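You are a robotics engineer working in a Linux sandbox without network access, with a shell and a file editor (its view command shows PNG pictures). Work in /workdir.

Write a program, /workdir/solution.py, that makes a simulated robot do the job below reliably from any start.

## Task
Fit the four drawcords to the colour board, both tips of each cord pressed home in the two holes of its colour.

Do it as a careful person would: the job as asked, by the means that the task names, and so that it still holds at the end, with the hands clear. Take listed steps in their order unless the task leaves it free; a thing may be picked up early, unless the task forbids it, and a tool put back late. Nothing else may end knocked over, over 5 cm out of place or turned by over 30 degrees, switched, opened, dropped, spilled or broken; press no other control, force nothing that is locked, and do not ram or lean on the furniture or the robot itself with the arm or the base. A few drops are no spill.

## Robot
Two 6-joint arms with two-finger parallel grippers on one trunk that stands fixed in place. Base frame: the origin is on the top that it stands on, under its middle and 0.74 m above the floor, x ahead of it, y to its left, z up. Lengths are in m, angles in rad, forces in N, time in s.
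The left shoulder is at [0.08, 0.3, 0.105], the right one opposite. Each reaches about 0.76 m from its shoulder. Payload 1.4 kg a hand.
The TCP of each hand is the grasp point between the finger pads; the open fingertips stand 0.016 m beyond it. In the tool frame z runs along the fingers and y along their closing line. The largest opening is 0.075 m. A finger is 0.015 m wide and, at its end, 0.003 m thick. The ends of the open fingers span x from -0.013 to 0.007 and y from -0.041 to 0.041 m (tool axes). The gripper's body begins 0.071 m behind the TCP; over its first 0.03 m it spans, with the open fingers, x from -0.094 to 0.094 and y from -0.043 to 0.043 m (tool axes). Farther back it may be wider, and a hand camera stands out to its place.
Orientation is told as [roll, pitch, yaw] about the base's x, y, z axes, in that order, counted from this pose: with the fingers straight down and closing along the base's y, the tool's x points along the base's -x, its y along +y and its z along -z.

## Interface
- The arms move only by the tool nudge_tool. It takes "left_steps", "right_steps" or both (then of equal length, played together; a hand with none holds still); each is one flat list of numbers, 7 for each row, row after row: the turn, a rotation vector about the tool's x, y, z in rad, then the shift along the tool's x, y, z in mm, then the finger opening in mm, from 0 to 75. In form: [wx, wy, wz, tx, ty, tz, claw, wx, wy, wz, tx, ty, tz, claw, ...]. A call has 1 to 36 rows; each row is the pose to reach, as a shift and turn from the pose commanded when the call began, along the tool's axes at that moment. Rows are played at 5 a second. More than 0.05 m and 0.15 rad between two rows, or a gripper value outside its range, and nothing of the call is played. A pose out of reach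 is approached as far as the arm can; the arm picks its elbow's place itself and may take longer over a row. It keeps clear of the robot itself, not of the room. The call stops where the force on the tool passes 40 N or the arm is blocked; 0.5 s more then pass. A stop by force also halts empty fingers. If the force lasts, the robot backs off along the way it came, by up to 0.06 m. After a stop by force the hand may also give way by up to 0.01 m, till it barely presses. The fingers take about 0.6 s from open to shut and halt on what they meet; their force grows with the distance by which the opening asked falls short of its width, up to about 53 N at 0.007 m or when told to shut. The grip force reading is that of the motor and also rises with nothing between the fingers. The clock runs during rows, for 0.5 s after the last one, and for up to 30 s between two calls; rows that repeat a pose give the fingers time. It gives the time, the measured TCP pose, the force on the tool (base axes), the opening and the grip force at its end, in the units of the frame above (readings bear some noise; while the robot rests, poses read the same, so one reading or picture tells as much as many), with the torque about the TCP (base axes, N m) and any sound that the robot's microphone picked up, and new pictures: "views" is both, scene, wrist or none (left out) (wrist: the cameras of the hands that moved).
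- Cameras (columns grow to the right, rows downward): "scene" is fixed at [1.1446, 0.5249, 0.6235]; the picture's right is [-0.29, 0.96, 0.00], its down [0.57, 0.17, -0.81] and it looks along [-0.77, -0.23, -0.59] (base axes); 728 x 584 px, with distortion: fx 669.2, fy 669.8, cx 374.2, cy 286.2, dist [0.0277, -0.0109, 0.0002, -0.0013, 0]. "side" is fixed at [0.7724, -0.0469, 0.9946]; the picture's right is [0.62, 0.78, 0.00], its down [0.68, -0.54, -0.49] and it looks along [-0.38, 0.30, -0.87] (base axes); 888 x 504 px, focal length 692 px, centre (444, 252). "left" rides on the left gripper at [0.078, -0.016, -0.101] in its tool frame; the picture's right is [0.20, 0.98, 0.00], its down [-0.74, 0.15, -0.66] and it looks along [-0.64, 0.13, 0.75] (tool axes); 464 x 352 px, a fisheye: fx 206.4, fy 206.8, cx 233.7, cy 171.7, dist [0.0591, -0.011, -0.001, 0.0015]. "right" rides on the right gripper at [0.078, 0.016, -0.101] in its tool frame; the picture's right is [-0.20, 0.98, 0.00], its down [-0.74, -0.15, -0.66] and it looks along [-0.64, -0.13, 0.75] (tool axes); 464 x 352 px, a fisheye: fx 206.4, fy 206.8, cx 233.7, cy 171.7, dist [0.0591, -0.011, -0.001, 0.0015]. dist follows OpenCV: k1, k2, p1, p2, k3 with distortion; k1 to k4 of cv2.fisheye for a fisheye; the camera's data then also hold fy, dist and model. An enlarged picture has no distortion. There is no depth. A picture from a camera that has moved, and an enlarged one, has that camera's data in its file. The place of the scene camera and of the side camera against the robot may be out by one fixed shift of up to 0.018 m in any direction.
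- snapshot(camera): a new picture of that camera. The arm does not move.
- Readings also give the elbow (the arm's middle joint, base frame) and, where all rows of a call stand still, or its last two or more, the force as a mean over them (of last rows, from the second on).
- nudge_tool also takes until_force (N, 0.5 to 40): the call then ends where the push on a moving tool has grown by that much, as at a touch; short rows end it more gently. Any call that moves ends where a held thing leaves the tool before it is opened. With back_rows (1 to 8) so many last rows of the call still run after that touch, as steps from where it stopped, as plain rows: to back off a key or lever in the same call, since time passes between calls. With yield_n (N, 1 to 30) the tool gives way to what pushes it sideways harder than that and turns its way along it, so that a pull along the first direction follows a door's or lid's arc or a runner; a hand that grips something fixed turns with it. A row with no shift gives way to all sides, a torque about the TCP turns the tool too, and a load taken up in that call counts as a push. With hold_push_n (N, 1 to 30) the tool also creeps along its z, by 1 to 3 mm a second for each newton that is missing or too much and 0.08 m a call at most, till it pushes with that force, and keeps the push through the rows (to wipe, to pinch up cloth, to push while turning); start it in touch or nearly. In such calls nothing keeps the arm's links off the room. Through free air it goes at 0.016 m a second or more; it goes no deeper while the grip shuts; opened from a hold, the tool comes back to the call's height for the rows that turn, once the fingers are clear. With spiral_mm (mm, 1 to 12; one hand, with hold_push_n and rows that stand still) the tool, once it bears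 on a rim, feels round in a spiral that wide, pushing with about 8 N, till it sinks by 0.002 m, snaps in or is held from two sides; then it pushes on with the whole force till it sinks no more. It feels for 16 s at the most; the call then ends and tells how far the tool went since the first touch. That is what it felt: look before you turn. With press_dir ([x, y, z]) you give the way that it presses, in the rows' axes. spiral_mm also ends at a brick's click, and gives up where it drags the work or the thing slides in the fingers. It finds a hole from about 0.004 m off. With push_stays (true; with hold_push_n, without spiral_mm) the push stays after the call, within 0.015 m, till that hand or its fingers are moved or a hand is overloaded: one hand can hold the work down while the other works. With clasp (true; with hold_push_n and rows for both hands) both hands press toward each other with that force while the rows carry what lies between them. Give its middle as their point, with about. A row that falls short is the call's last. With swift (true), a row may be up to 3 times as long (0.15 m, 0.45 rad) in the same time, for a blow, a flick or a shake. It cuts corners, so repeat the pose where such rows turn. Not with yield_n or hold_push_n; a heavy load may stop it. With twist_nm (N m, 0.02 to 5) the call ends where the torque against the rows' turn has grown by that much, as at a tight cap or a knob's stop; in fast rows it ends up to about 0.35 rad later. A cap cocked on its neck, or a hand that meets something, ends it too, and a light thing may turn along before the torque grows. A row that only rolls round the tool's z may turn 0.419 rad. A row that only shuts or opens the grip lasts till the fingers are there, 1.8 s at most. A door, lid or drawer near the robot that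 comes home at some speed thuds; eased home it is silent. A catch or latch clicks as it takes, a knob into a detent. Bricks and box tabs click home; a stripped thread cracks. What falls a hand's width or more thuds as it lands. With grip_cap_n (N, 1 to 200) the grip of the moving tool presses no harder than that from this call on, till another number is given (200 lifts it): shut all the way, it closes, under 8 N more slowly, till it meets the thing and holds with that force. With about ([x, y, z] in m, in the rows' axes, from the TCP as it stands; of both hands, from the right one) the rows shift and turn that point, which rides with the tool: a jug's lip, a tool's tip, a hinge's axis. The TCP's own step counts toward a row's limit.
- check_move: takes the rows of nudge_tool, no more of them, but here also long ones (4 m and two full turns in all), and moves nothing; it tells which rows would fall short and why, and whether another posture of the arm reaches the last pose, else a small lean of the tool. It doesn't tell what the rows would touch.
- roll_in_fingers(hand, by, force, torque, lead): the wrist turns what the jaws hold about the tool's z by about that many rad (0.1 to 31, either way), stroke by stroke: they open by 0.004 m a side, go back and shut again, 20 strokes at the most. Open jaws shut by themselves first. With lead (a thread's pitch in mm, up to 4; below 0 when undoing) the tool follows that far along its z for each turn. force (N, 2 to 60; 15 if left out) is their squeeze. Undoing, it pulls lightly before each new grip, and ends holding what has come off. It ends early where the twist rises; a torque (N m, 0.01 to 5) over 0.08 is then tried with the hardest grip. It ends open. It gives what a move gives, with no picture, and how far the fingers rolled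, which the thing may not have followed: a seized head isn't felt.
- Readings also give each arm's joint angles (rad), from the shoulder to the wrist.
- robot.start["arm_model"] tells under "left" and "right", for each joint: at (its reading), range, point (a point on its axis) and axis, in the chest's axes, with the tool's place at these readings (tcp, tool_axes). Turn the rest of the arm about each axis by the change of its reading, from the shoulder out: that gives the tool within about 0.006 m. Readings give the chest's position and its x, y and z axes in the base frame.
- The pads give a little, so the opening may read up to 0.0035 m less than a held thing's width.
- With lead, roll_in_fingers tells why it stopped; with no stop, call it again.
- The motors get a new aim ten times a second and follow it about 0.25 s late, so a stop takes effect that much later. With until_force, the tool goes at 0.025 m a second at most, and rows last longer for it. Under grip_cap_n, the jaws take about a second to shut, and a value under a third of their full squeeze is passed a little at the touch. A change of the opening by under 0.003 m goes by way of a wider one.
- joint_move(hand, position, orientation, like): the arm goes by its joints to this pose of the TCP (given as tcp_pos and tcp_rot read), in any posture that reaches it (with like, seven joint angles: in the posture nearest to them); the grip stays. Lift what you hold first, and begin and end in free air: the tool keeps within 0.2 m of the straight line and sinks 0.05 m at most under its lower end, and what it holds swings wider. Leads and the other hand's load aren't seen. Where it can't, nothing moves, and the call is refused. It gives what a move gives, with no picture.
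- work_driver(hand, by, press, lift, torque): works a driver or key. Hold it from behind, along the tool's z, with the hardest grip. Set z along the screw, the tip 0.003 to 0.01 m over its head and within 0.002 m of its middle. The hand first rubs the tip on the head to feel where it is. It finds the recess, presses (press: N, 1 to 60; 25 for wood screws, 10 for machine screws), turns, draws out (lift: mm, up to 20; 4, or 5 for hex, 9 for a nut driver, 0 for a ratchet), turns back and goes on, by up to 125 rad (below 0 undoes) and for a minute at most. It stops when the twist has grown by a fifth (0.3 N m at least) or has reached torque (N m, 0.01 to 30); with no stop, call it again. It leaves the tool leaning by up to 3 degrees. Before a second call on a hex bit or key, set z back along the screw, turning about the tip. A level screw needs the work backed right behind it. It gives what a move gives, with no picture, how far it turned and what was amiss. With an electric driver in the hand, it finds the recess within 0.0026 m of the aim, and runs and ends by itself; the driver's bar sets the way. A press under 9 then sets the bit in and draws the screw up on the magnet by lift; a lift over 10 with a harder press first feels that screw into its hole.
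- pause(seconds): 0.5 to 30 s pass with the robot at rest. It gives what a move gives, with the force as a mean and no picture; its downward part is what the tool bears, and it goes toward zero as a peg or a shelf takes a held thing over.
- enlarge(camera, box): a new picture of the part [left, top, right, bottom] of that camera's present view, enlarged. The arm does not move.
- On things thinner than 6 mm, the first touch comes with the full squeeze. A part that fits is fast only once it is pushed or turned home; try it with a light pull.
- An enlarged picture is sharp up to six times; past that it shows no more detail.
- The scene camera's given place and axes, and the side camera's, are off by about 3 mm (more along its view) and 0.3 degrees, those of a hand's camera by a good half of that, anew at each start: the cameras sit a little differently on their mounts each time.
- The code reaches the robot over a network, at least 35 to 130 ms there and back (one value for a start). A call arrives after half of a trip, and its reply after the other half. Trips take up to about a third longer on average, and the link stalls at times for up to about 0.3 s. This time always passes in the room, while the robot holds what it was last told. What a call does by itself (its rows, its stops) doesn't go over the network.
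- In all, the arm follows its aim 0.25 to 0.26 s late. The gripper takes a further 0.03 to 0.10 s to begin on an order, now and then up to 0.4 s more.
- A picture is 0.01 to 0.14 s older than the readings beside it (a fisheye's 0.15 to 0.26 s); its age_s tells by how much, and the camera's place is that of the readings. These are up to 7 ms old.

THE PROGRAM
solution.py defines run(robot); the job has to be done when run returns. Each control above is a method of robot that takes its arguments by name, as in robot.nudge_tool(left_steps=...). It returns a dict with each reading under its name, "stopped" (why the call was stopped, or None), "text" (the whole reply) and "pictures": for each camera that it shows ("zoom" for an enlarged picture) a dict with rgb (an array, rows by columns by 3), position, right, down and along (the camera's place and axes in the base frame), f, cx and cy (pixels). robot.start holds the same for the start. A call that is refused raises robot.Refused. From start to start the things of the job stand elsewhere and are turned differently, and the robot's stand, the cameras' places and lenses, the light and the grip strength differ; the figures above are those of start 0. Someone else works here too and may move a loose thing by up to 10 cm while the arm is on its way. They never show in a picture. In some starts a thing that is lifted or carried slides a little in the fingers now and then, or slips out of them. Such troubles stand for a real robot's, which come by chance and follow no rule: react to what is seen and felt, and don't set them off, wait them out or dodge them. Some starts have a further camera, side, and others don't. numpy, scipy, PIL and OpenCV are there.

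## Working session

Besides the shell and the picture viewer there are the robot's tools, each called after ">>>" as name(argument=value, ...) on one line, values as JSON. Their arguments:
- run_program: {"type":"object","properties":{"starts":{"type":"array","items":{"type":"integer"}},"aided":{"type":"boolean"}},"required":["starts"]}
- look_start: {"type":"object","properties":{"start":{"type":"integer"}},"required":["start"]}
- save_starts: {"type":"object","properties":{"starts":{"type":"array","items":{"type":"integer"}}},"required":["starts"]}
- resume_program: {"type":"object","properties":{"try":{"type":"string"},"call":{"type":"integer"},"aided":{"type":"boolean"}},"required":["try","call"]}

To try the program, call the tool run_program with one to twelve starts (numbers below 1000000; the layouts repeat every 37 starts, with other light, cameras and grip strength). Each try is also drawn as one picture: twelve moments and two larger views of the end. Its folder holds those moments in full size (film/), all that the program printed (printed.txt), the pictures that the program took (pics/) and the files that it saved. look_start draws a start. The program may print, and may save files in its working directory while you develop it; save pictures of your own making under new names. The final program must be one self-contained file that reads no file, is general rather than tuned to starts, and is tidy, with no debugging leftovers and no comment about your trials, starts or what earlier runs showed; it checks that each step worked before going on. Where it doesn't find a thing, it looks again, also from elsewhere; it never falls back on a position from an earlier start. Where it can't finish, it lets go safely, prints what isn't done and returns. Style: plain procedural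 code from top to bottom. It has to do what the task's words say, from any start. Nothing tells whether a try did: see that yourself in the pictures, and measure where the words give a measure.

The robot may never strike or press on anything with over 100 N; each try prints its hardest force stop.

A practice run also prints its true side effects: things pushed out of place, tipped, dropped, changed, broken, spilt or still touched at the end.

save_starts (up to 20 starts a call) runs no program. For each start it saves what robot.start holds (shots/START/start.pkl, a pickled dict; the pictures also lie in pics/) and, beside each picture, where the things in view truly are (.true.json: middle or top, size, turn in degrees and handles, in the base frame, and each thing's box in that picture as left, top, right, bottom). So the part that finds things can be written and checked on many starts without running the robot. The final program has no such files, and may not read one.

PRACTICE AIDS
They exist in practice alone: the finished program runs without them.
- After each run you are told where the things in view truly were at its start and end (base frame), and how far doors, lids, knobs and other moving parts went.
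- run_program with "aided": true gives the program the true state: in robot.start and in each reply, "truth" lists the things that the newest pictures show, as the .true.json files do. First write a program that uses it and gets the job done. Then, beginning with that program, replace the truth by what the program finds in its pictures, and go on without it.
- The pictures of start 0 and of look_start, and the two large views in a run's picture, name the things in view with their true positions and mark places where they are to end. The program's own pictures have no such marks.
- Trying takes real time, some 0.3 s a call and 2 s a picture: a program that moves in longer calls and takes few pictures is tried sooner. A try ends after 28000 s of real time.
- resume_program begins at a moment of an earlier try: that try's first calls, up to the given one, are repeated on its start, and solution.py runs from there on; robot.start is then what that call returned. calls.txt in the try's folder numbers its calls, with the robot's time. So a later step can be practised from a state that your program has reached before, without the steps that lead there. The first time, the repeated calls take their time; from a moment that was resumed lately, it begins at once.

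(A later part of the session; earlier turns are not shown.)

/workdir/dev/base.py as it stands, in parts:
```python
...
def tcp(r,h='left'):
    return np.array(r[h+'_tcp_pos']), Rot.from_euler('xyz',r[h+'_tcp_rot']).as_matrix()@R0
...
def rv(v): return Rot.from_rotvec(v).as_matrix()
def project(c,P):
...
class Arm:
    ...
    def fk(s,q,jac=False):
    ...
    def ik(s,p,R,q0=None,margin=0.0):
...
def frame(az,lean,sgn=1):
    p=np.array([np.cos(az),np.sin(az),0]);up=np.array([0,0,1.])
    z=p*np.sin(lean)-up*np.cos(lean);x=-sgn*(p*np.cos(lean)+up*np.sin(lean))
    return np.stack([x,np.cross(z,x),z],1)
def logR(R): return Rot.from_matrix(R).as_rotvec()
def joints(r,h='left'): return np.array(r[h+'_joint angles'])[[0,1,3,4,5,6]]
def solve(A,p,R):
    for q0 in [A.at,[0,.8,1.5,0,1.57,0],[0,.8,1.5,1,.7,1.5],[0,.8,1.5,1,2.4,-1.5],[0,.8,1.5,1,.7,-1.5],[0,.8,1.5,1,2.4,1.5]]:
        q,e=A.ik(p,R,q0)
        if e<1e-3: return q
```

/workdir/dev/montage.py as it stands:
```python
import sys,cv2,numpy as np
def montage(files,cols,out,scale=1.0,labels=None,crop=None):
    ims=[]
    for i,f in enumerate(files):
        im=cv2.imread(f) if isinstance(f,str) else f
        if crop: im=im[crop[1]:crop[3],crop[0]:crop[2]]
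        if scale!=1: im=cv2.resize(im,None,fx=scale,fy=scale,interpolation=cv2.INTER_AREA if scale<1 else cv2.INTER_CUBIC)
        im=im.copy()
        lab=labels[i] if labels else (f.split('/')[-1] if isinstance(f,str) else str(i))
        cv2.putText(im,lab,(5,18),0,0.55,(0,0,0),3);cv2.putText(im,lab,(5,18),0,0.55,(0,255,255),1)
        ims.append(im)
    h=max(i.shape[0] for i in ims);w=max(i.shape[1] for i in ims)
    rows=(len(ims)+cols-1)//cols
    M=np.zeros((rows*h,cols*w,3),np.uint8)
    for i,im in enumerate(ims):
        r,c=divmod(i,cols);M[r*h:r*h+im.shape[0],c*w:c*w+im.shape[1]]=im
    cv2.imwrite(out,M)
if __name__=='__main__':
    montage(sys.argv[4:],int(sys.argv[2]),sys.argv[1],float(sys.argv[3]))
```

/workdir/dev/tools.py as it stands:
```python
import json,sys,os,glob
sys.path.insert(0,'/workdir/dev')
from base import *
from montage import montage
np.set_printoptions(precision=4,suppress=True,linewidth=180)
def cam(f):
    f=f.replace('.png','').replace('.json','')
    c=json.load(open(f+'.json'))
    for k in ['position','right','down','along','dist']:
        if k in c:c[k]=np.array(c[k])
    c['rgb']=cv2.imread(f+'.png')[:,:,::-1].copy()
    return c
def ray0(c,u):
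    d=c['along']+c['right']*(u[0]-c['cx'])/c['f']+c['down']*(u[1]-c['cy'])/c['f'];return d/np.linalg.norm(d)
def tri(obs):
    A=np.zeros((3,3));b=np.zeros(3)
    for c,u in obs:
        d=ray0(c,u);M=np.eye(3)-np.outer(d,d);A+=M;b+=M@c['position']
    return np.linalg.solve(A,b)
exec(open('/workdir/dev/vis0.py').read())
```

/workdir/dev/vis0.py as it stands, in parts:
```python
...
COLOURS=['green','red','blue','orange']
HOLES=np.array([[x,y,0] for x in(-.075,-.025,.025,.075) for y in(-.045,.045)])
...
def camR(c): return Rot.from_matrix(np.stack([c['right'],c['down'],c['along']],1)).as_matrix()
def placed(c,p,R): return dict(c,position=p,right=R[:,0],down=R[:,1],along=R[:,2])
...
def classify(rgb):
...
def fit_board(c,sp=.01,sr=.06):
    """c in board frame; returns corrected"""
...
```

```bash
cd /workdir; cat > dev/a2.py <<'E'
from tools import *
out,st=pickle.load(open(sys.argv[1]+'/err.pkl','rb'));A=Arm(st)
Bp=np.array([.43,.34,.022])
def feats(q):
    p,R,J,P=A.fk(q,True);ax=J[3:].T
    # masses: upper arm, forearm, wrist, hand
    pts=[(P[1]+P[2])/2,(P[2]+P[3])/2,P[4],p-0.10*R[:,2]];m=[1.3,1.0,.5,.8];first=[1,2,3,5]
    tau=np.zeros(6)
    for x,mm,f in zip(pts,m,first):
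        for j in range(f+1): tau[j]+=ax[j]@np.cross(x-P[j],[0,0,-9.8*mm])
    return J,tau
for o in out: o['J'],o['tau']=feats(o['q']); o['lag']=A.ik(*o['cmd'],o['q'])[0]-A.ik(o['p'],o['R'],o['q'])[0]
def res(x,mode,pr=True):
    e=[]
    for o in out:
        dq=x[:6].copy()
        if 'f' in mode: dq+=x[16:22]*o['tau']
        if 'b' in mode: dq+=x[22:28]*np.tanh(o['tau']/.1);dq[0]+=x[22]*np.tanh(o['lag'][0]/.003)
        p0,R0_=A.fk(o['q']);p1,R1=A.fk(o['q']+dq)
        p=o['p']+p1-p0;R=R1@R0_.T@o['R']
        p=p+R@x[10:13];R=R@rv(x[13:16])
        Q=rv([0,0,x[9]]);pm=Bp+x[6:9]+Q@(o['p']+o['dt']-Bp);Rm=Q@rv(o['dr'])@o['R']
        e.append(np.r_[(p-pm)/.001,logR(R@Rm.T)/.005])
    e=np.array(e)
    if not pr: return e
    return np.r_[e.ravel(),x[:6]/.05,x[6:9]/.01,x[9]/.05,x[10:13]/.002,x[13:16]/.004,x[16:22]/.02,x[22:28]/.01]
for mode in ['','f','b','fb']:
    o=least_squares(res,np.zeros(28),args=(mode,),x_scale=.01);x=o.x
    print(mode,o.cost,'off',x[:6],'board',x[6:10],'cam',x[10:16],'flex',x[16:22],'back',x[22:28])
    e=res(x,mode,False);print('  rms mm',e[:,:3].std(0),'deg',np.degrees(e[:,3:].std(0)*.005))
for o,ee in list(zip(out,e))[:17]: print(o['tau'].round(2),ee.round(1))
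E
python3 dev/a2.py runs/005_start0
```

```text
 28.926032665817377 off [-0.0118 -0.0129  0.0015 -0.0809 -0.0091  0.0784] board [0.0266 0.0009 0.002  0.0042] cam [-0.0005  0.0011 -0.0017 -0.0015  0.0019 -0.0007] flex [0. 0. 0. 0. 0. 0.] back [0. 0. 0. 0. 0. 0.]
  rms mm [0.3099 0.7977 0.4098] deg [0.1266 0.1178 0.1712]
f 28.501388553825954 off [-0.0118 -0.0176  0.0041 -0.0804 -0.0093  0.0786] board [0.0265 0.0009 0.0023 0.0042] cam [-0.0006  0.0011 -0.0018 -0.0016  0.0012 -0.0007] flex [-0.      0.0005 -0.0006  0.0024 -0.0018 -0.0004] back [0. 0. 0. 0. 0. 0.]
  rms mm [0.3135 0.7935 0.3755] deg [0.1247 0.1191 0.1727]
b 17.83049356662447 off [-0.0124 -0.0084 -0.0026 -0.0816 -0.0096  0.0785] board [0.0277 0.0009 0.0016 0.004 ] cam [-0.0005  0.0013 -0.0015 -0.0023  0.001  -0.0007] flex [-0. -0. -0. -0.  0. -0.] back [-0.0027 -0.0003 -0.0001  0.0018 -0.0014 -0.0001]
  rms mm [0.2772 0.4059 0.3782] deg [0.1091 0.1094 0.0921]
fb 17.56530637257838 off [-0.0122 -0.0087  0.002  -0.0819 -0.0095  0.0789] board [0.0279 0.0009 0.0015 0.0042] cam [-0.0003  0.0013 -0.0015 -0.0022  0.0014 -0.0007] flex [ 0.      0.0002 -0.0014  0.0019  0.0053 -0.0001] back [-0.0026 -0.0003  0.0001  0.0018 -0.0042 -0.0002]
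  rms mm [0.2833 0.397  0.377 ] deg [0.103  0.1067 0.0899]
[ 0.    7.31  4.43  0.06 -0.02  0.  ] [-0.3  0.  -0.4 -0.1 -0.2 -0.5]
[ 0.    7.05  4.99  0.54  0.01 -0.01] [ 0.2 -0.5 -0.2  0.7 -0.5  0. ]
[0.   8.15 4.75 0.31 0.01 0.  ] [-0.1 -0.4 -0.9  0.6  1.5  0.4]
[ 0.    7.64  5.08  0.67 -0.    0.  ] [0.  0.3 0.7 0.1 0.3 0.8]
[ 0.    5.49  4.51  0.1  -0.06 -0.  ] [ 0.3  0.5 -0.  -0.9  0.3  0.2]
[ 0.    6.17  4.31  0.16 -0.62  0.  ] [-0.3  0.5 -0.1  0.2  0.   0.1]
[ 0.    7.93  4.03  0.01 -0.62 -0.  ] [ 0.5 -0.1  0.   0.8  0.4  0.2]
[ 0.    5.32  3.87  0.18 -0.62 -0.  ] [-0.3 -0.5 -0.6 -0.5  0.3 -0.1]
[ 0.    7.94  4.47  0.3  -0.61  0.01] [-0.1  0.6  0.5  0.2  0.   0.1]
[ 0.    7.33  4.45  0.08 -0.03  0.  ] [-0.5 -0.2 -0.5 -0.6 -0.2  0.1]
[ 0.    7.02  4.1  -0.13  0.59 -0.01] [ 0.5 -0.5  0.7  0.   0.2  0.7]
[ 0.    7.71  4.08  0.06  0.62 -0.01] [ 0.5  0.5  0.3 -0.  -0.5  0.3]
[ 0.    6.06  3.71 -0.04  0.61  0.  ] [-0.3 -0.  -0.2  0.2  0.2  0.3]
[ 0.    7.24  4.47  0.1  -0.01 -0.  ] [ 0.6  0.7  0.7  0.4 -0.4 -0.4]
[ 0.    7.27  4.08  0.15 -0.62  0.01] [-0.   0.1 -0.1  0.2  0.1 -0.3]
[ 0.    7.29  4.07  0.15 -0.62  0.  ] [-0.1 -0.7 -0.  -0.   0.2 -0.5]
[ 0.    7.37  4.06  0.15 -0.62 -0.  ] [ 0.1  0.6  0.3 -0.1  0.   0.1]
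```

```bash
cd /workdir; python3 - <<'E'
import sys;sys.path.insert(0,'dev')
from tools import *
D=pickle.load(open('runs/005_start0/log.pkl','rb'));A=Arm(D['start']);M=[]
for l in D['log']:
    r=l['r']
    if 'left' in r['pictures']:
        c=r['pictures']['left'];p,R=tcp(r);M.append(np.r_[(c['position']-p)@R*1000,logR(R.T@camR(c))*1000,(A.fk(joints(r))[0]-p)*1000])
M=np.array(M);print(M.mean(0),M.std(0))
# scene-camera shift and board place for all starts
def ortho(c,z,x0,x1,y0,y1,res):
    X,Y=np.meshgrid(np.arange(x0,x1,res),np.arange(y0,y1,res));u=project(c,np.stack([X,Y,0*X+z],-1).reshape(-1,3)).reshape(*X.shape,2).astype(np.float32)
    return cv2.remap(c['rgb'],u[...,0],u[...,1],cv2.INTER_LINEAR)
c=cam('runs/003_start0/pics/003_zoom')
for P in [(0.695,0.419,.006),(0.732,0.44,.006)]: print(project(c,np.array(P)))
c=cam('runs/003_start0/pics/001_zoom')
im=c['rgb'][:,:,::-1].copy();print(c['f']/np.linalg.norm(c['position']-[.593,.276,.006])/1000,'px/mm')
for P in [(0.593,0.276,.006),(0.614,0.313,.006),(.49,.183,.006)]: u=project(c,np.array(P))[0];print(u);cv2.circle(im,tuple(u.astype(int).tolist()),2,(0,0,255),-1)
a=cv2.resize(im[170:350,630:880],None,fx=4,fy=4,interpolation=cv2.INTER_CUBIC)
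b=cv2.resize(cv2.imread('runs/003_start0/pics/003_zoom.png')[90:490,90:480],None,fx=1.8,fy=1.8,interpolation=cv2.INTER_CUBIC)
cv2.imwrite('viz/m1.png',np.hstack([a,b]))
E
```

```text
[  77.4174  -15.681  -100.6435 -599.5318 -488.9543 1304.177    -0.1005   -0.101    -0.1177] [0.2867 0.4984 0.194  1.4954 1.4387 0.8816 0.1751 0.2447 0.2709]
[[218.2826 184.545 ]]
[[292.5566 425.4784]]
3.88380366841935 px/mm
[702.0593 276.6442]
[867.0822 251.314 ]
[156.7178 191.2882]
```

View /workdir/viz/m1.png

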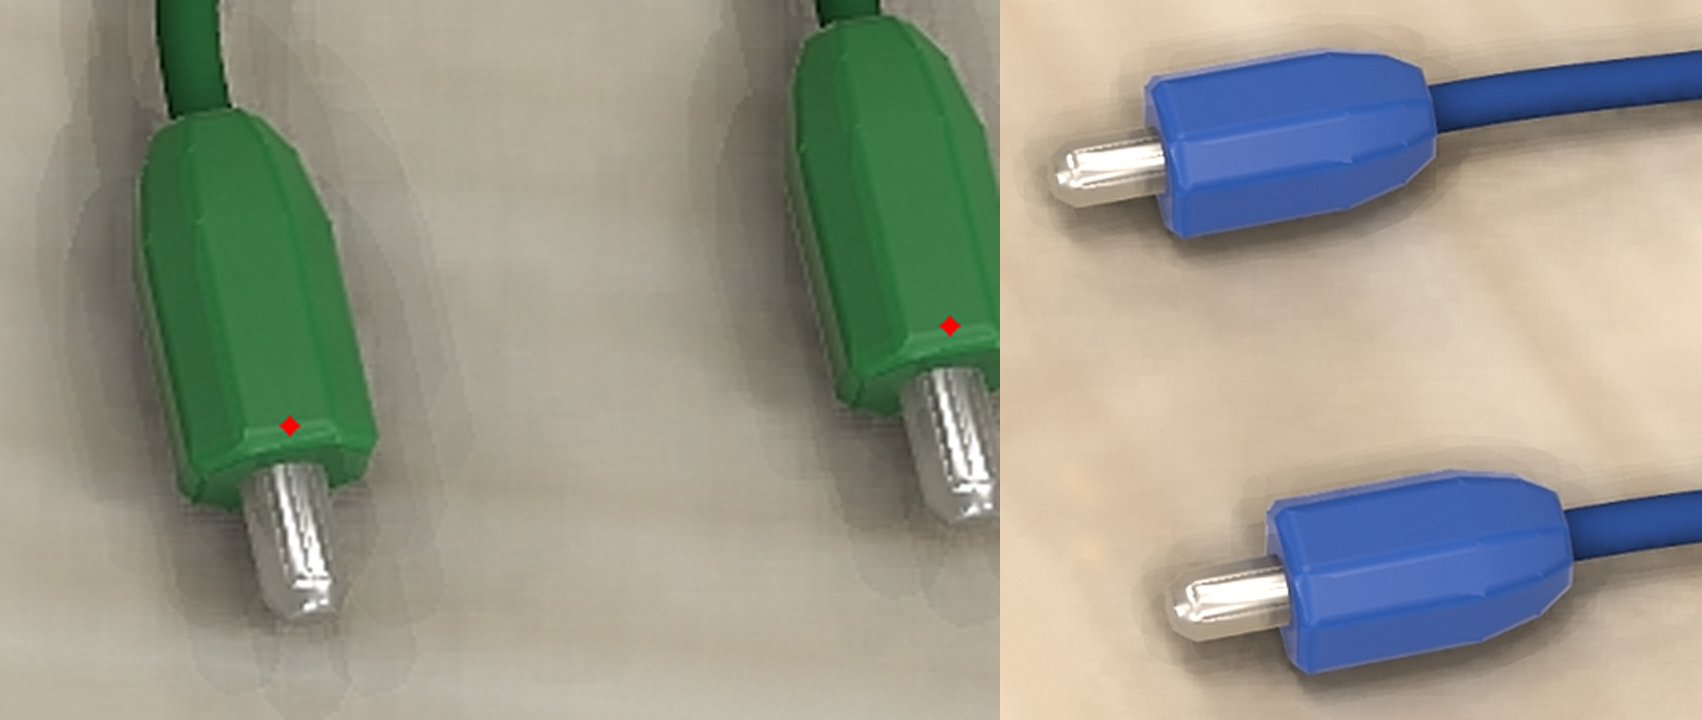

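```bash
cd /workdir; cat > dev/a3.py <<'E'
from tools import *
# true board pose from the true boxes of the hand camera's picture
for s in [0,1,3,5,6,9,10,16,17,18,20]:
    st=pickle.load(open(f'shots/{s}/start.pkl','rb'));T=[t for t in json.load(open(f'shots/{s}/pics/000_left.true.json'))['things'] if 'tip' in t['name']]
    Bp=np.array([.43,.34,.022]);BR=rv([0,0,np.pi/4]);o=[]
    for n in ['left','scene','side']:
        c=st['pictures'][n];cb=placed(c,(c['position']-Bp)@BR,BR.T@camR(c))
        f=fit_board(cb,.02,.1 if n=='left' else .005)
        if f is None: continue
        cb=placed(c,f['p'],f['R']);lab,_,_=classify(c['rgb']);d=[]
        for t in T:
            k=COLOURS.index(t['name'].split()[0])+1;az=np.radians(t['yaw']-90);e=np.array([np.cos(az),np.sin(az),0]);P=np.array(t['centre'])-.003*e
            g=np.arange(-36,37)*.0005;X,Y=np.meshgrid(g,g);W=P+np.stack([X,Y,0*X],-1)
            u=project(cb,((W-Bp)@BR).reshape(-1,3)).reshape(73,73,2);m=(map_coordinates(lab,[u[...,1],u[...,0]],order=0)==k).astype(np.uint8)
            m=cv2.morphologyEx(m,cv2.MORPH_OPEN,cv2.getStructuringElement(2,(15,15)))
            if 700<m.sum()<1700: d.append((W[m>0].mean(0)-P)[:2])
        if d: o.append(f"{n}: n{len(d)} {np.round(np.median(d,0)*1000,1)} sd {np.round(np.std(d,0)*1000,1)} x {np.round(f['x'][:6]*1000)}")
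    print(s,*o,sep='\n   ')
E
python3 dev/a3.py
```

```text
0
   left: n7 [-6.9 -0.1] sd [1.  1.3] x [-15.   6.  -6. -71. -60.  87.]
   scene: n6 [-7.6  0.3] sd [0.3 0.5] x [-3.  2. -9.  5.  4.  1.]
   side: n8 [-8.3  0.5] sd [0.4 0.7] x [-5.  6. -6. -3. -3. -1.]
1
   left: n6 [-6.4 -0.6] sd [1.8 0.6] x [ -7.   3.  -0.   8. -12.  34.]
   scene: n8 [-8.1  0.5] sd [0.5 0.7] x [ -6.   3. -13.  -3.  -2.  -0.]
   side: n6 [-7.6 -0.1] sd [0.3 0.3] x [ -6.   3. -14.  -0.   0.  -1.]
3
   left: n7 [-6.6  0.1] sd [0.8 1. ] x [ -2.   3.   2.  38.  -5. -48.]
   scene: n8 [-7.7  0.7] sd [0.5 0.6] x [-6.  5. -9.  6.  0. -1.]
   side: n8 [-8.3  1. ] sd [0.4 0.6] x [-6.  2. -9. -0.  1.  0.]
5
   left: n4 [-7.4  0.7] sd [0.5 0.2] x [ -6.   3.   7.  42.  17. -34.]
   scene: n8 [-8.3  1.2] sd [0.6 0.9] x [-5.  7. -6. -2. -1. -2.]
   side: n8 [-7.9  0.3] sd [0.3 0.4] x [-3.  5. -8.  2.  0.  3.]
6
   left: n5 [-7.2 -0.5] sd [0.5 0.5] x [-10.  10.  -5. -35. -55. -12.]
   scene: n8 [-8.   1.2] sd [0.6 0.5] x [-5.  5. -8.  1. -8.  1.]
   side: n6 [-7.3  0.7] sd [0.4 0.5] x [ -4.   5. -10.  -1.  -0.   1.]
9
   left: n4 [-7.5 -0.7] sd [0.1 0.7] x [-4.  4.  3. 11.  4.  5.]
   scene: n8 [-8.8  1.4] sd [0.5 0.4] x [-5.  5. -9.  3.  3.  1.]
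   side: n8 [-8.2  0.3] sd [0.4 0.5] x [ -1.   7. -11.   0.   2.   1.]
10
   left: n5 [-7.7 -1.1] sd [0.7 0.8] x [ -1.   5.   3.  -1.  21. -37.]
   scene: n8 [-8.6  0.8] sd [0.5 1. ] x [ -4.   6. -10.  -5.  -4.  -4.]
   side: n8 [-8.5  0.1] sd [0.3 0.8] x [ -3.   7. -12.  -5.   0.  -1.]
16
   left: n5 [-7.4  0.1] sd [0.6 0.7] x [ -9.   7.  -1.  13. -37. -30.]
   scene: n8 [-8.1  0.6] sd [0.3 0.8] x [-6.  7. -9. -0. -1.  2.]
   side: n6 [-7.4  0.2] sd [0.4 0.7] x [-8.  5. -7. -1.  1. -2.]
17
   left: n3 [-7.2  0.7] sd [0.3 0. ] x [-9.  1.  4.  1. 15. 13.]
   scene: n8 [-9.   1.8] sd [1. 1.] x [-6.  3. -9. -5. -1.  5.]
   side: n7 [-8.7  0.7] sd [0.6 0.2] x [ -6.   1. -12.   0.   2.   0.]
18
   left: n6 [-7.4 -0.5] sd [0.8 0.9] x [ -3.   7.   5.  15.  29. -40.]
   scene: n8 [-8.   0.6] sd [0.8 0.9] x [-4.  5. -5.  0.  3.  2.]
   side: n7 [-8.1  0.2] sd [0.5 0.6] x [-6.  5. -7. -0.  0. -2.]
20
   left: n5 [-6.7  0. ] sd [0.5 1.2] x [ -8.   5.  -0.  -7. -26. -10.]
   scene: n8 [-8.2  1.3] sd [0.5 0.7] x [-5.  6. -9.  0. -0. -0.]
   side: n8 [-8.2  1.2] sd [0.4 0.7] x [ -7.   5. -10.  -1.  -1.  -2.]
```

```bash
cd /workdir; cat > dev/mot0.py <<'E'
S={}
LAG=np.array([.0045,.012,.010,.012,.009,.010])
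UP=np.array([0,0,1.])
d2r=np.radians
def setup(robot):
    st=robot.start;A=Arm(st);c=st['pictures']['left'];p,R=tcp(st)
    S.update(robot=robot,A=A,r=st,q=joints(st),cmd=joints(st),grip=40,mount=((c['position']-p)@R,R.T@camR(c)),x=np.zeros(17),obs=[],side=0.,B0=np.array([.4375,.339,.022]))
def dq(x=None,side=None):
    x=S['x'] if x is None else x;d=x[:6].copy();d[0]+=x[16]*(S['side'] if side is None else side);return d
def hand(): return S['A'].fk(S['q']+dq())
def board(x=None):
    x=S['x'] if x is None else x
    return S['B0']+x[6:9],rv([0,0,np.pi/4+x[9]])
def campose(q,side,x):
    p,R=S['A'].fk(q+dq(x,side));return p+R@(S['mount'][0]+x[10:13]),R@rv(x[13:16])@S['mount'][1]
def take(r):
    S['r']=r;q=joints(r)
    S['q']=q;S['side']=float(np.tanh((S['cmd'][0]-q[0])/.003))
    if r['stopped']: print('stopped',r['stopped'])
    return r
def play(Q,**k):
    A=S['A']
    for i in range(0,len(Q),36):
        p0,R0_=A.fk(S['cmd']);rows=[]
        for q in Q[i:i+36]:
            p,R=A.fk(q);rows+=[*logR(R0_.T@R),*((p-p0)@R0_*1000),S['grip']]
        r=S['robot'].nudge_tool(left_steps=[float(x) for x in rows],**(k if i+36>=len(Q) else {}));S['cmd']=np.array(Q[i:i+36][-1]);take(r)
        if r['stopped']: S['cmd']=S['q'].copy();break
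    return r
def steps(Q,ds=.035,da=.13):
    A=S['A'];out=[];a=S['cmd']
    for b in Q:
        F=[A.fk(a+(b-a)*t) for t in np.linspace(0,1,9)]
        n=int(8*max(max(np.linalg.norm(f[0]-g[0])/ds,np.linalg.norm(logR(f[1].T@g[1]))/da) for f,g in zip(F,F[1:])))+1
        out+=[a+(b-a)*t for t in np.arange(1,n+1)/n];a=b
    return out
def motor(p,R,near=True):
    q,e=S['A'].ik(p,R,S['q']+dq())
    if e>1e-3: q=solve(S['A'],p,R)
    return q-dq()
def lead(q,q0): return q+LAG*np.clip((q-q0)/.006,-1,1)
def go(p,R,**k):
    q=motor(p,R);return play(steps([lead(q,S['q'])]),**k)
def line(p,R,ds=.01,**k):
    p0,R0_=hand();w=logR(R@R0_.T);n=int(max(np.linalg.norm(p-p0)/ds,np.linalg.norm(w)/.1))+1;Q=[];prev=S['q']
    for t in np.arange(1,n+1)/n:
        q=S['A'].ik(p0+(p-p0)*t,rv(w*t)@R0_,prev+dq())[0]-dq();Q.append(q+LAG*np.clip((q-prev)*n/.006,-1,1));prev=q
    return play(steps(Q,.045,.14),**k)
def settle(p,R,tol=.0007,n=5):
    for i in range(n):
        p0,R0_=hand()
        if np.linalg.norm(p0-p)<tol: break
        q=motor(p,R);e=q-S['q'];lag=S['cmd']-S['q']
        new=np.where(e>0,np.maximum(lag,.8*LAG),np.minimum(lag,-.8*LAG))
        play([np.where(abs(e)>.001,q+new,S['cmd'])])
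    print('settle',i,np.round((hand()[0]-p)*1000,1))
def see_board(c,sp=.004,sr=.02):
    b,BR=board();p,R=campose(S['q'],S['side'],S['x'])
    f=fit_board(placed(c,(p-b)@BR,BR.T@R),sp,sr)
    if f is None: print('no board');return
    print('board',f['n'],np.round(f['x'][:6]*1000,1))
    if (f['n']>10).sum()>=3:
        W=np.linalg.cholesky(np.linalg.inv(f['cov'][:6,:6]*.3+np.diag([.0004]*3+[.002]*3)**2)).T
        S['obs'].append((S['q'],S['side'],f['p'],f['R'],W))
    return f
def calibrate():
    sig=np.array([.01,.02,.02,.06,.06,.06,.03,.03,.03,.05,.002,.002,.002,.004,.004,.004,.004])
    def res(x):
        b,BR=board(x);e=[]
        for q,s,pm,Rm,W in S['obs']:
            p,R=campose(q,s,x);e.append(W@np.r_[(p-b)@BR-pm,logR(BR.T@R@Rm.T)])
        return np.r_[np.ravel(e),x/sig]
    o=least_squares(res,S['x'],x_scale=.01);S['x']=o.x;print('cal',round(o.cost,1),np.round(o.x*1000,1))
def calib_tour():
    for i,(P,az,lean,sg) in enumerate([((.44,.33,.16),0,5,1),((.36,.2,.15),-40,10,1),((.41,.33,.14),70,50,-1),((.5,.33,.14),70,35,-1),((.52,.38,.12),10,15,1),((.41,.35,.14),-70,50,-1),((.52,.27,.13),-45,20,1)]):
        r=go(np.array(P),frame(d2r(az),d2r(lean),sg),views='wrist');see_board(r['pictures']['left'],*((.02,.1) if i<4 else (.005,.03)));calibrate()
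def shot(P=None,w=.06,cams=('scene','side')):
    b,_=board();P=(hand()[0] if P is None else P)-b+S['B0']
    for cam in cams:
        c=S['robot'].start['pictures'].get(cam)
        if c is None: continue
        u=project(c,P+[0,0,.009])[0];h=c['f']*w/np.linalg.norm(P-c['position'])
        try:S['robot'].enlarge(camera=cam,box=[int(u[0]-h),int(u[1]-h*.7),int(u[0]+h),int(u[1]+h*.7)])
        except Exception as e: print(e)
def truetips(col):
    r=S['robot'].snapshot(camera='scene');T=[t for t in r['truth'] if t['name']==col+' cord tip'];print(T);b,BR=board()
    return [(b+BR@rv([0,0,-np.pi/4])@(np.array(t['centre'])-S['B0']),d2r(t['yaw']-90)+S['x'][9]) for t in T]
def st(n): r=S['r'];print(n,r['time_s'],'hand',np.round(hand()[0]-board()[0]+[0,0,.022],4),'F',r['left_force'],'open',r['left_opening'],r['left_grasp_force'],[l for l in r['text'].split('\n') if not l.startswith(('left_','right_','chest','time','left joints'))])
E
cat > dev/e3.py <<'E'
def run(robot):
    setup(robot);calib_tour()
    c,az=truetips('orange')[1];e=np.array([np.cos(az),np.sin(az),0]);R=frame(az,d2r(35));S['grip']=26
    G=c-.010*e+UP*.010
    go(G+UP*.05,R,views='wrist');line(G+UP*.015,R);settle(G+UP*.015,R);robot.snapshot(camera='left')
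    line(G,R,.005,views='wrist');st('down');shot()
    S['grip']=0;play([S['cmd']]*4,views='wrist');st('grip');shot();robot.enlarge(camera='left',box=[190,110,280,200])
    pin=(c+.016*e-hand()[0])@hand()[1];print('pin',pin)
    line(G+UP*.08,R,views='both');st('lift')
    b,BR=board();H=b+BR@HOLES[6];R=frame(d2r(70),d2r(55),-1);P=H-R@pin
    go(P+UP*.07,R,views='both');st('over');robot.enlarge(camera='left',box=[190,110,280,200])
    line(P+UP*.008,R);settle(P+UP*.008,R);see_board(robot.snapshot(camera='left')['pictures']['left']);shot(H);robot.enlarge(camera='left',box=[190,110,280,200])
    for z in(.002,-.003,-.008,-.013,-.018):
        line(P+UP*z,R,.003);st(z);shot(H,cams=['scene'])
    S['grip']=26;play([S['cmd']]*4,views='both');st('open');shot(H)
    line(hand()[0]-R[:,2]*.05,R);line(hand()[0]+UP*.08,R,views='both');truetips('orange');shot(H,.2)
E
cat dev/base.py dev/vis0.py dev/mot0.py dev/e3.py > solution.py
```

```text
(no output)
```

>>> run_program(starts=[0], aided=true)

```text
start 0: the program crashed; ended at 0 s after 0 calls; force stops 0; side effects: none; picture: runs/006_start0/film.png
truly, at the start (base frame, m): green drawcord middle [0.575, 0.359, 0.003]; green cord tip middle [0.593, 0.276, 0.006], turned 60.0 degrees; green cord tip middle [0.614, 0.313, 0.006], turned 60.0 degrees; red drawcord middle [0.31, 0.123, 0.003]; red cord tip middle [0.349, 0.049, 0.006], turned 43.0 degrees; red cord tip middle [0.38, 0.077, 0.006], turned 43.0 degrees; blue drawcord middle [0.674, 0.5, 0.003]; blue cord tip middle [0.695, 0.419, 0.006], turned 29.0 degrees; blue cord tip middle [0.732, 0.44, 0.006], turned 29.0 degrees; orange drawcord middle [0.426, 0.201, 0.003]; orange cord tip middle [0.49, 0.183, 0.006], turned 60.0 degrees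; orange cord tip middle [0.511, 0.219, 0.006], turned 60.0 degrees; mailer right front ear middle [0.107, -0.21, 0.002], turned to -0.0 degrees (shut 90.0, open 0.0); label middle [0.168, 0.023, 0.075], turned 45.0 degrees; label feeder middle [0.141, 0.05, 0.038], turned 45.0 degrees; mailer right inner wall middle [0.098, -0.1, 0.002], turned to 0.0 degrees (shut 90.0, open 0.0)
truly, at the end (base frame, m): green drawcord middle [0.575, 0.359, 0.003]; green cord tip middle [0.593, 0.276, 0.006], turned 60.0 degrees; green cord tip middle [0.614, 0.313, 0.006], turned 60.0 degrees; red drawcord middle [0.31, 0.123, 0.003]; red cord tip middle [0.349, 0.049, 0.006], turned 43.0 degrees; red cord tip middle [0.38, 0.077, 0.006], turned 43.0 degrees; blue drawcord middle [0.674, 0.5, 0.003]; blue cord tip middle [0.695, 0.419, 0.006], turned 29.0 degrees; blue cord tip middle [0.732, 0.44, 0.006], turned 29.0 degrees; orange drawcord middle [0.426, 0.201, 0.003]; orange cord tip middle [0.49, 0.183, 0.006], turned 60.0 degrees; orange cord tip middle [0.511, 0.219, 0.006], turned 60.0 degrees; mailer right front ear middle [0.107, -0.21, 0.002], turned to -0.0 degrees (shut 90.0, open 0.0); label middle [0.168, 0.023, 0.075], turned 45.0 degrees; label feeder middle [0.141, 0.05, 0.038], turned 45.0 degrees; mailer right inner wall middle [0.098, -0.1, 0.002], turned to 0.0 degrees (shut 90.0, open 0.0)
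truly, parts that move: mailer right front ear turns from 90 (shut) to 0 (open) degrees: -0 at the start, -0 to -0 on the way, -0 at the end; mailer right inner wall turns from 90 (shut) to 0 (open) degrees: 0 at the start, 0 to 0 on the way, 0 at the end
Traceback (most recent call last):
  File "solution.py", line 222, in run
    setup(robot);calib_tour()
                 ~~~~~~~~~~^^
  File "solution.py", line 208, in calib_tour
    r=go(np.array(P),frame(d2r(az),d2r(lean),sg),views='wrist');see_board(r['pictures']['left'],*((.02,.1) if i<4 else (.005,.03)));calibrate()
  File "solution.py", line 175, in go
    q=motor(p,R);return play(steps([lead(q,S['q'])]),**k)
  File "solution.py", line 172, in motor
    return q-dq()
           ~^~~~~
TypeError: unsupported operand type(s) for -: 'NoneType' and 'float'
```

```bash
cd /workdir; R=$(ls -d runs/* | tail -1); echo $R; head -40 $R/printed.txt | cut -c1-250; python3 dev/montage.py viz/m1.png 5 0.5 $R/pics/0*_zoom.png
```

```text
runs/006_start0
Traceback (most recent call last):
  File "solution.py", line 222, in run
    setup(robot);calib_tour()
                 ~~~~~~~~~~^^
  File "solution.py", line 208, in calib_tour
    r=go(np.array(P),frame(d2r(az),d2r(lean),sg),views='wrist');see_board(r['pictures']['left'],*((.02,.1) if i<4 else (.005,.03)));calibrate()
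  File "solution.py", line 175, in go
    q=motor(p,R);return play(steps([lead(q,S['q'])]),**k)
  File "solution.py", line 172, in motor
    return q-dq()
           ~^~~~~
TypeError: unsupported operand type(s) for -: 'NoneType' and 'float'[ WARN:0@0.008] global loadsave.cpp:275 findDecoder imread_('runs/006_start0/pics/0*_zoom.png'): can't open/read file: check file path/integrity
Traceback (most recent call last):
  File "/workdir/dev/montage.py", line 19, in <module>
    montage(sys.argv[4:],int(sys.argv[2]),sys.argv[1],float(sys.argv[3]))
    ~~~~~~~^^^^^^^^^^^^^^^^^^^^^^^^^^^^^^^^^^^^^^^^^^^^^^^^^^^^^^^^^^^^^^
  File "/workdir/dev/montage.py", line 7, in montage
    if scale!=1: im=cv2.resize(im,None,fx=scale,fy=scale,interpolation=cv2.INTER_AREA if scale<1 else cv2.INTER_CUBIC)
                    ~~~~~~~~~~^^^^^^^^^^^^^^^^^^^^^^^^^^^^^^^^^^^^^^^^^^^^^^^^^^^^^^^^^^^^^^^^^^^^^^^^^^^^^^^^^^^^^^^^
cv2.error: OpenCV(4.12.0) /io/opencv/modules/imgproc/src/resize.cpp:4208: error: (-215:Assertion failed) !ssize.empty() in function 'resize'
```

View /workdir/viz/m1.png

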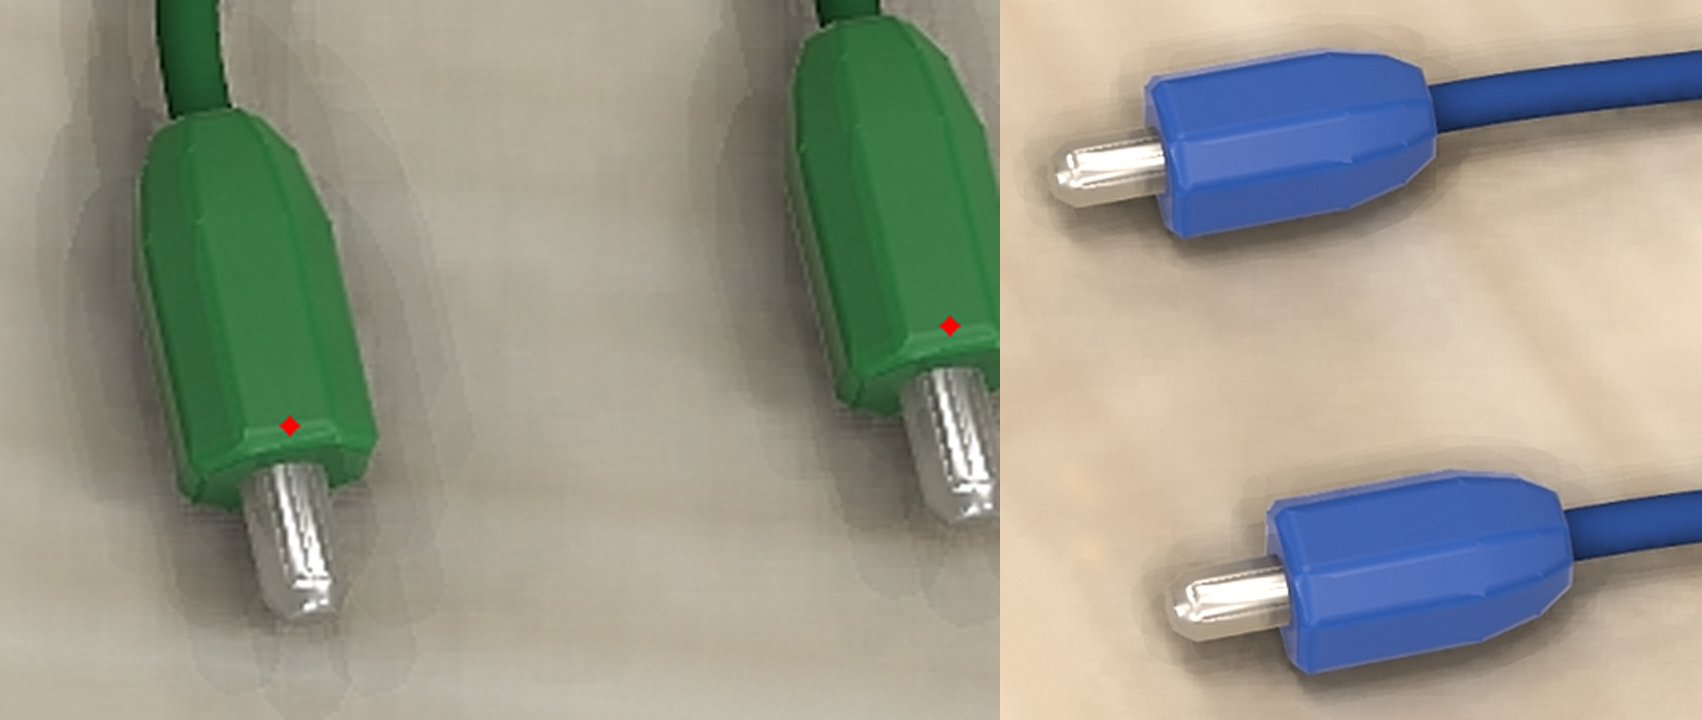

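```bash
cd /workdir; python3 - <<'E'
s=open('dev/mot0.py').read()
s=s.replace("""    q,e=S['A'].ik(p,R,S['q']+dq())
    if e>1e-3: q=solve(S['A'],p,R)
    return q-dq()""","""    T=true_arm();q,e=T.ik(p,R,S['q'])
    if e>1e-3:
        q2=solve(T,p,R)
        if q2 is None: print('out of reach',e)
        else: q=q2
    return q
def true_arm():
    import copy
    T=copy.copy(S['A']);T.at=T.at-dq();return T""")
s=s.replace("q=S['A'].ik(p0+(p-p0)*t,rv(w*t)@R0_,prev+dq())[0]-dq()","q=true_arm().ik(p0+(p-p0)*t,rv(w*t)@R0_,prev)[0]")
s=s.replace("((.44,.33,.16),0,5,1)","((.44,.33,.13),0,8,1)")
open('dev/mot0.py','w').write(s)
E
cat dev/base.py dev/vis0.py dev/mot0.py dev/e3.py > solution.py
```

```text
(no output)
```

>>> run_program(starts=[0], aided=true)

```text
start 0: the program ran to its end; ended at 64 s after 54 calls; force stops 0; side effects: orange drawcord back is still touched; orange drawcord is still touched; picture: runs/007_start0/film.png
truly, at the start (base frame, m): green drawcord middle [0.575, 0.359, 0.003]; green cord tip middle [0.593, 0.276, 0.006], turned 60.0 degrees; green cord tip middle [0.614, 0.313, 0.006], turned 60.0 degrees; red drawcord middle [0.31, 0.123, 0.003]; red cord tip middle [0.349, 0.049, 0.006], turned 43.0 degrees; red cord tip middle [0.38, 0.077, 0.006], turned 43.0 degrees; blue drawcord middle [0.674, 0.5, 0.003]; blue cord tip middle [0.695, 0.419, 0.006], turned 29.0 degrees; blue cord tip middle [0.732, 0.44, 0.006], turned 29.0 degrees; orange drawcord middle [0.426, 0.201, 0.003]; orange cord tip middle [0.49, 0.183, 0.006], turned 60.0 degrees; orange cord tip middle [0.511, 0.219, 0.006], turned 60.0 degrees; mailer right front ear middle [0.107, -0.21, 0.002], turned to -0.0 degrees (shut 90.0, open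 0.0); label middle [0.168, 0.023, 0.075], turned 45.0 degrees; label feeder middle [0.141, 0.05, 0.038], turned 45.0 degrees; mailer right inner wall middle [0.098, -0.1, 0.002], turned to 0.0 degrees (shut 90.0, open 0.0)
truly, at the end (base frame, m): green drawcord middle [0.575, 0.359, 0.003]; green cord tip middle [0.593, 0.276, 0.006], turned 60.0 degrees; green cord tip middle [0.614, 0.313, 0.006], turned 60.0 degrees; red drawcord middle [0.31, 0.123, 0.003]; red cord tip middle [0.349, 0.049, 0.006], turned 43.0 degrees; red cord tip middle [0.38, 0.077, 0.006], turned 43.0 degrees; blue drawcord middle [0.674, 0.5, 0.003]; blue cord tip middle [0.695, 0.419, 0.006], turned 29.0 degrees; blue cord tip middle [0.732, 0.44, 0.006], turned 29.0 degrees; orange drawcord middle [0.458, 0.308, 0.112]; orange cord tip middle [0.492, 0.275, 0.016], turned -10.0 degrees; orange cord tip middle [0.525, 0.312, 0.15], turned -7.0 degrees; mailer right front ear middle [0.107, -0.21, 0.002], turned to -0.0 degrees (shut 90.0, open 0.0); mailer right inner wall middle [0.098, -0.1, 0.002], turned to 0.0 degrees (shut 90.0, open 0.0); mailer right wall top middle [0.076, -0.122, 0.002], turned to 0.0 degrees (shut 90.0, open 0.0); mailer front wall middle [0.025, -0.294, 0.002], turned to 0.0 degrees (shut 90.0, open 0.0)
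truly, parts that move: mailer right front ear turns from 90 (shut) to 0 (open) degrees: -0 at the start, -0 to -0 on the way, -0 at the end; mailer right inner wall turns from 90 (shut) to 0 (open) degrees: 0 at the start, 0 to 0 on the way, 0 at the end; mailer right wall top turns from 90 (shut) to 0 (open) degrees: 0 at the start, 0 to 0 on the way, 0 at the end; mailer front wall turns from 90 (shut) to 0 (open) degrees: 0 at the start, 0 to 0 on the way, 0 at the end
7   0.9
  -0.4  -1.3   3.3  -0.8  -3.9]
board [15  9  0 30 39 39 39 39] [ -4.2   3.9  -2.1 -21.8  -2.5  -4. ]
cal 18.1 [  -0.6  -14.4   19.6 -101.8  -14.7   78.4   20.5   -1.1   -3.1  -12.3
    0.2    2.8   -1.4   -8.1    5.7   -1.7   -5.9]
board [13 39 33 39 39 39 39 39] [-0.9  1.7 -0.6  2.9  0.5 -0.7]
cal 22.7 [ -0.7 -11.    5.4 -90.6 -13.1  78.4  21.5  -2.   -0.6 -12.2  -0.4   2.
  -1.4  -7.    5.   -1.3  -6.1]
board [ 0  0 25  0 39 30 39 39] [-1.3  3.6 -3.2  9.2 -0.2 -8.9]
cal 55.4 [ -1.   10.1 -21.5 -86.8 -15.4  70.5  26.8  -3.5  -0.4 -18.5   0.3   1.2
  -2.1  -9.1   8.1  -0.9  -8.3]
board [38 17 39 39 39  0 39 18] [  2.6  -4.6  -1.4  13.7  -2.4 -11. ]
cal 86.3 [ -0.7   6.8 -36.3 -66.3  -9.3  75.8  25.1  -3.1   3.9 -11.6  -0.2   0.8
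  -0.9  -6.5   3.8  -0.7  -8. ]
board [29  0 38  0 39  0 39  0] [-2.2 -0.4  0.9  4.8 19.6 -1.9]
cal 125.1 [ -0.5   8.4 -48.1 -53.8  -8.1  81.5  25.8  -2.7   4.7  -6.1  -0.9   1.3
   0.7  -3.2   2.5  -0.9  -7.4]
[{'name': 'orange cord tip', 'centre': [0.49, 0.183, 0.006], 'size': [0.012, 0.012, 0.032], 'yaw': 60.0, 'tilt': 90, 'foot_top_z': [0.0, 0.012]}, {'name': 'orange cord tip', 'centre': [0.511, 0.219, 0.006], 'size': [0.012, 0.012, 0.032], 'yaw': 60.0, 'tilt': 90, 'foot_top_z': [0.0, 0.012]}]
settle 4 [ 0.5 -0.5  1.7]
down 29.1 hand [ 0.0629 -0.1151  0.0183] F [-3.9, 0.7, 4.1] open 0.0258 0.1 []
grip 30.9 hand [ 0.064  -0.1138  0.0184] F [-1.0, 0.8, 3.8] open 0.011 53.1 []
pin [-0.01490726 -0.00135675  0.02566821]
lift 33.4 hand [ 0.0635 -0.1114  0.0926] F [-2.1, 0.7, -2.8] open 0.011 53.0 []
over 37.4 hand [0.0816 0.0083 0.1182] F [-4.1, 2.6, -0.8] open 0.011 52.9 []
settle 4 [-0.6 -4.6 10.8]
board [28 39  8 29  0 25 10 39] [ 0.4  0.2  3.4  6.   2.1 -6.3]
0.002 45.8 hand [0.0826 0.0024 0.07  ] F [-5.1, -3.0, 9.7] open 0.011 52.6 []
-0.003 48.3 hand [0.0821 0.0026 0.0702] F [-4.4, -2.9, 11.6] open 0.011 52.9 []
-0.008 51.0 hand [0.0824 0.0026 0.0705] F [-3.5, -3.3, 15.6] open 0.011 52.5 []
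-0.013 54.1 hand [0.0825 0.0019 0.0704] F [-2.8, -5.6, 17.4] open 0.011 52.9 []
-0.018 57.5 hand [0.0831 0.0015 0.0718] F [-6.2, -4.4, 17.8] open 0.011 53.2 []
open 59.2 hand [ 0.088  -0.0011  0.0738] F [-3.7, -3.9, 17.0] open 0.026 0.5 []
[{'name': 'orange cord tip', 'centre': [0.492, 0.275, 0.016], 'size': [0.012, 0.012, 0.032], 'yaw': -10.0, 'tilt': 17, 'foot_top_z': [-0.002, 0.034]}, {'name': 'orange cord tip', 'centre': [0.525, 0.312, 0.15], 'size': [0.012, 0.012, 0.032], 'yaw': -7.0, 'tilt': 26, 'foot_top_z': [0.133, 0.168]}]
```

```bash
cd /workdir; R=$(ls -d runs/* | tail -1); echo $R; head -16 $R/printed.txt | cut -c1-250; python3 dev/montage.py viz/m1.png 5 0.48 $R/pics/0*_zoom.png
```

```text
runs/007_start0
board [38  5 38 39 39 39 39 39] [-11.2  -0.7  -3.8 -73.6 -52.1  85.6]
cal 1.8 [ -1.5  -9.9  -7.9 -69.6 -13.9  52.7  20.3  -0.9   1.5 -34.3   0.1   0.
  -0.    0.1  -0.4  -0.2   0.2]
board [38 39 39 39 40 40 21 38] [ 2.9  4.  -0.3  0.5 -9.2  7.9]
cal 6.5 [ -1.  -18.2 -11.4 -63.5  -8.4  67.2  17.   -1.7   4.9 -22.5   1.7   0.9
  -0.4  -1.3   3.3  -0.8  -3.9]
board [15  9  0 30 39 39 39 39] [ -4.2   3.9  -2.1 -21.8  -2.5  -4. ]
cal 18.1 [  -0.6  -14.4   19.6 -101.8  -14.7   78.4   20.5   -1.1   -3.1  -12.3
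    0.2    2.8   -1.4   -8.1    5.7   -1.7   -5.9]
board [13 39 33 39 39 39 39 39] [-0.9  1.7 -0.6  2.9  0.5 -0.7]
cal 22.7 [ -0.7 -11.    5.4 -90.6 -13.1  78.4  21.5  -2.   -0.6 -12.2  -0.4   2.
  -1.4  -7.    5.   -1.3  -6.1]
board [ 0  0 25  0 39 30 39 39] [-1.3  3.6 -3.2  9.2 -0.2 -8.9]
cal 55.4 [ -1.   10.1 -21.5 -86.8 -15.4  70.5  26.8  -3.5  -0.4 -18.5   0.3   1.2
  -2.1  -9.1   8.1  -0.9  -8.3]
board [38 17 39 39 39  0 39 18] [  2.6  -4.6  -1.4  13.7  -2.4 -11. ]
```

```bash
cd /workdir; R=$(ls -d runs/* | tail -1); python3 dev/montage.py viz/m1.png 5 0.45 $(ls $R/pics/0*_zoom.png | head -9) $(ls $R/pics/0*_scene.png | sed -n 3,6p) $(ls $R/pics/0*_zoom.png | tail -2)
```

```text
(no output)
```

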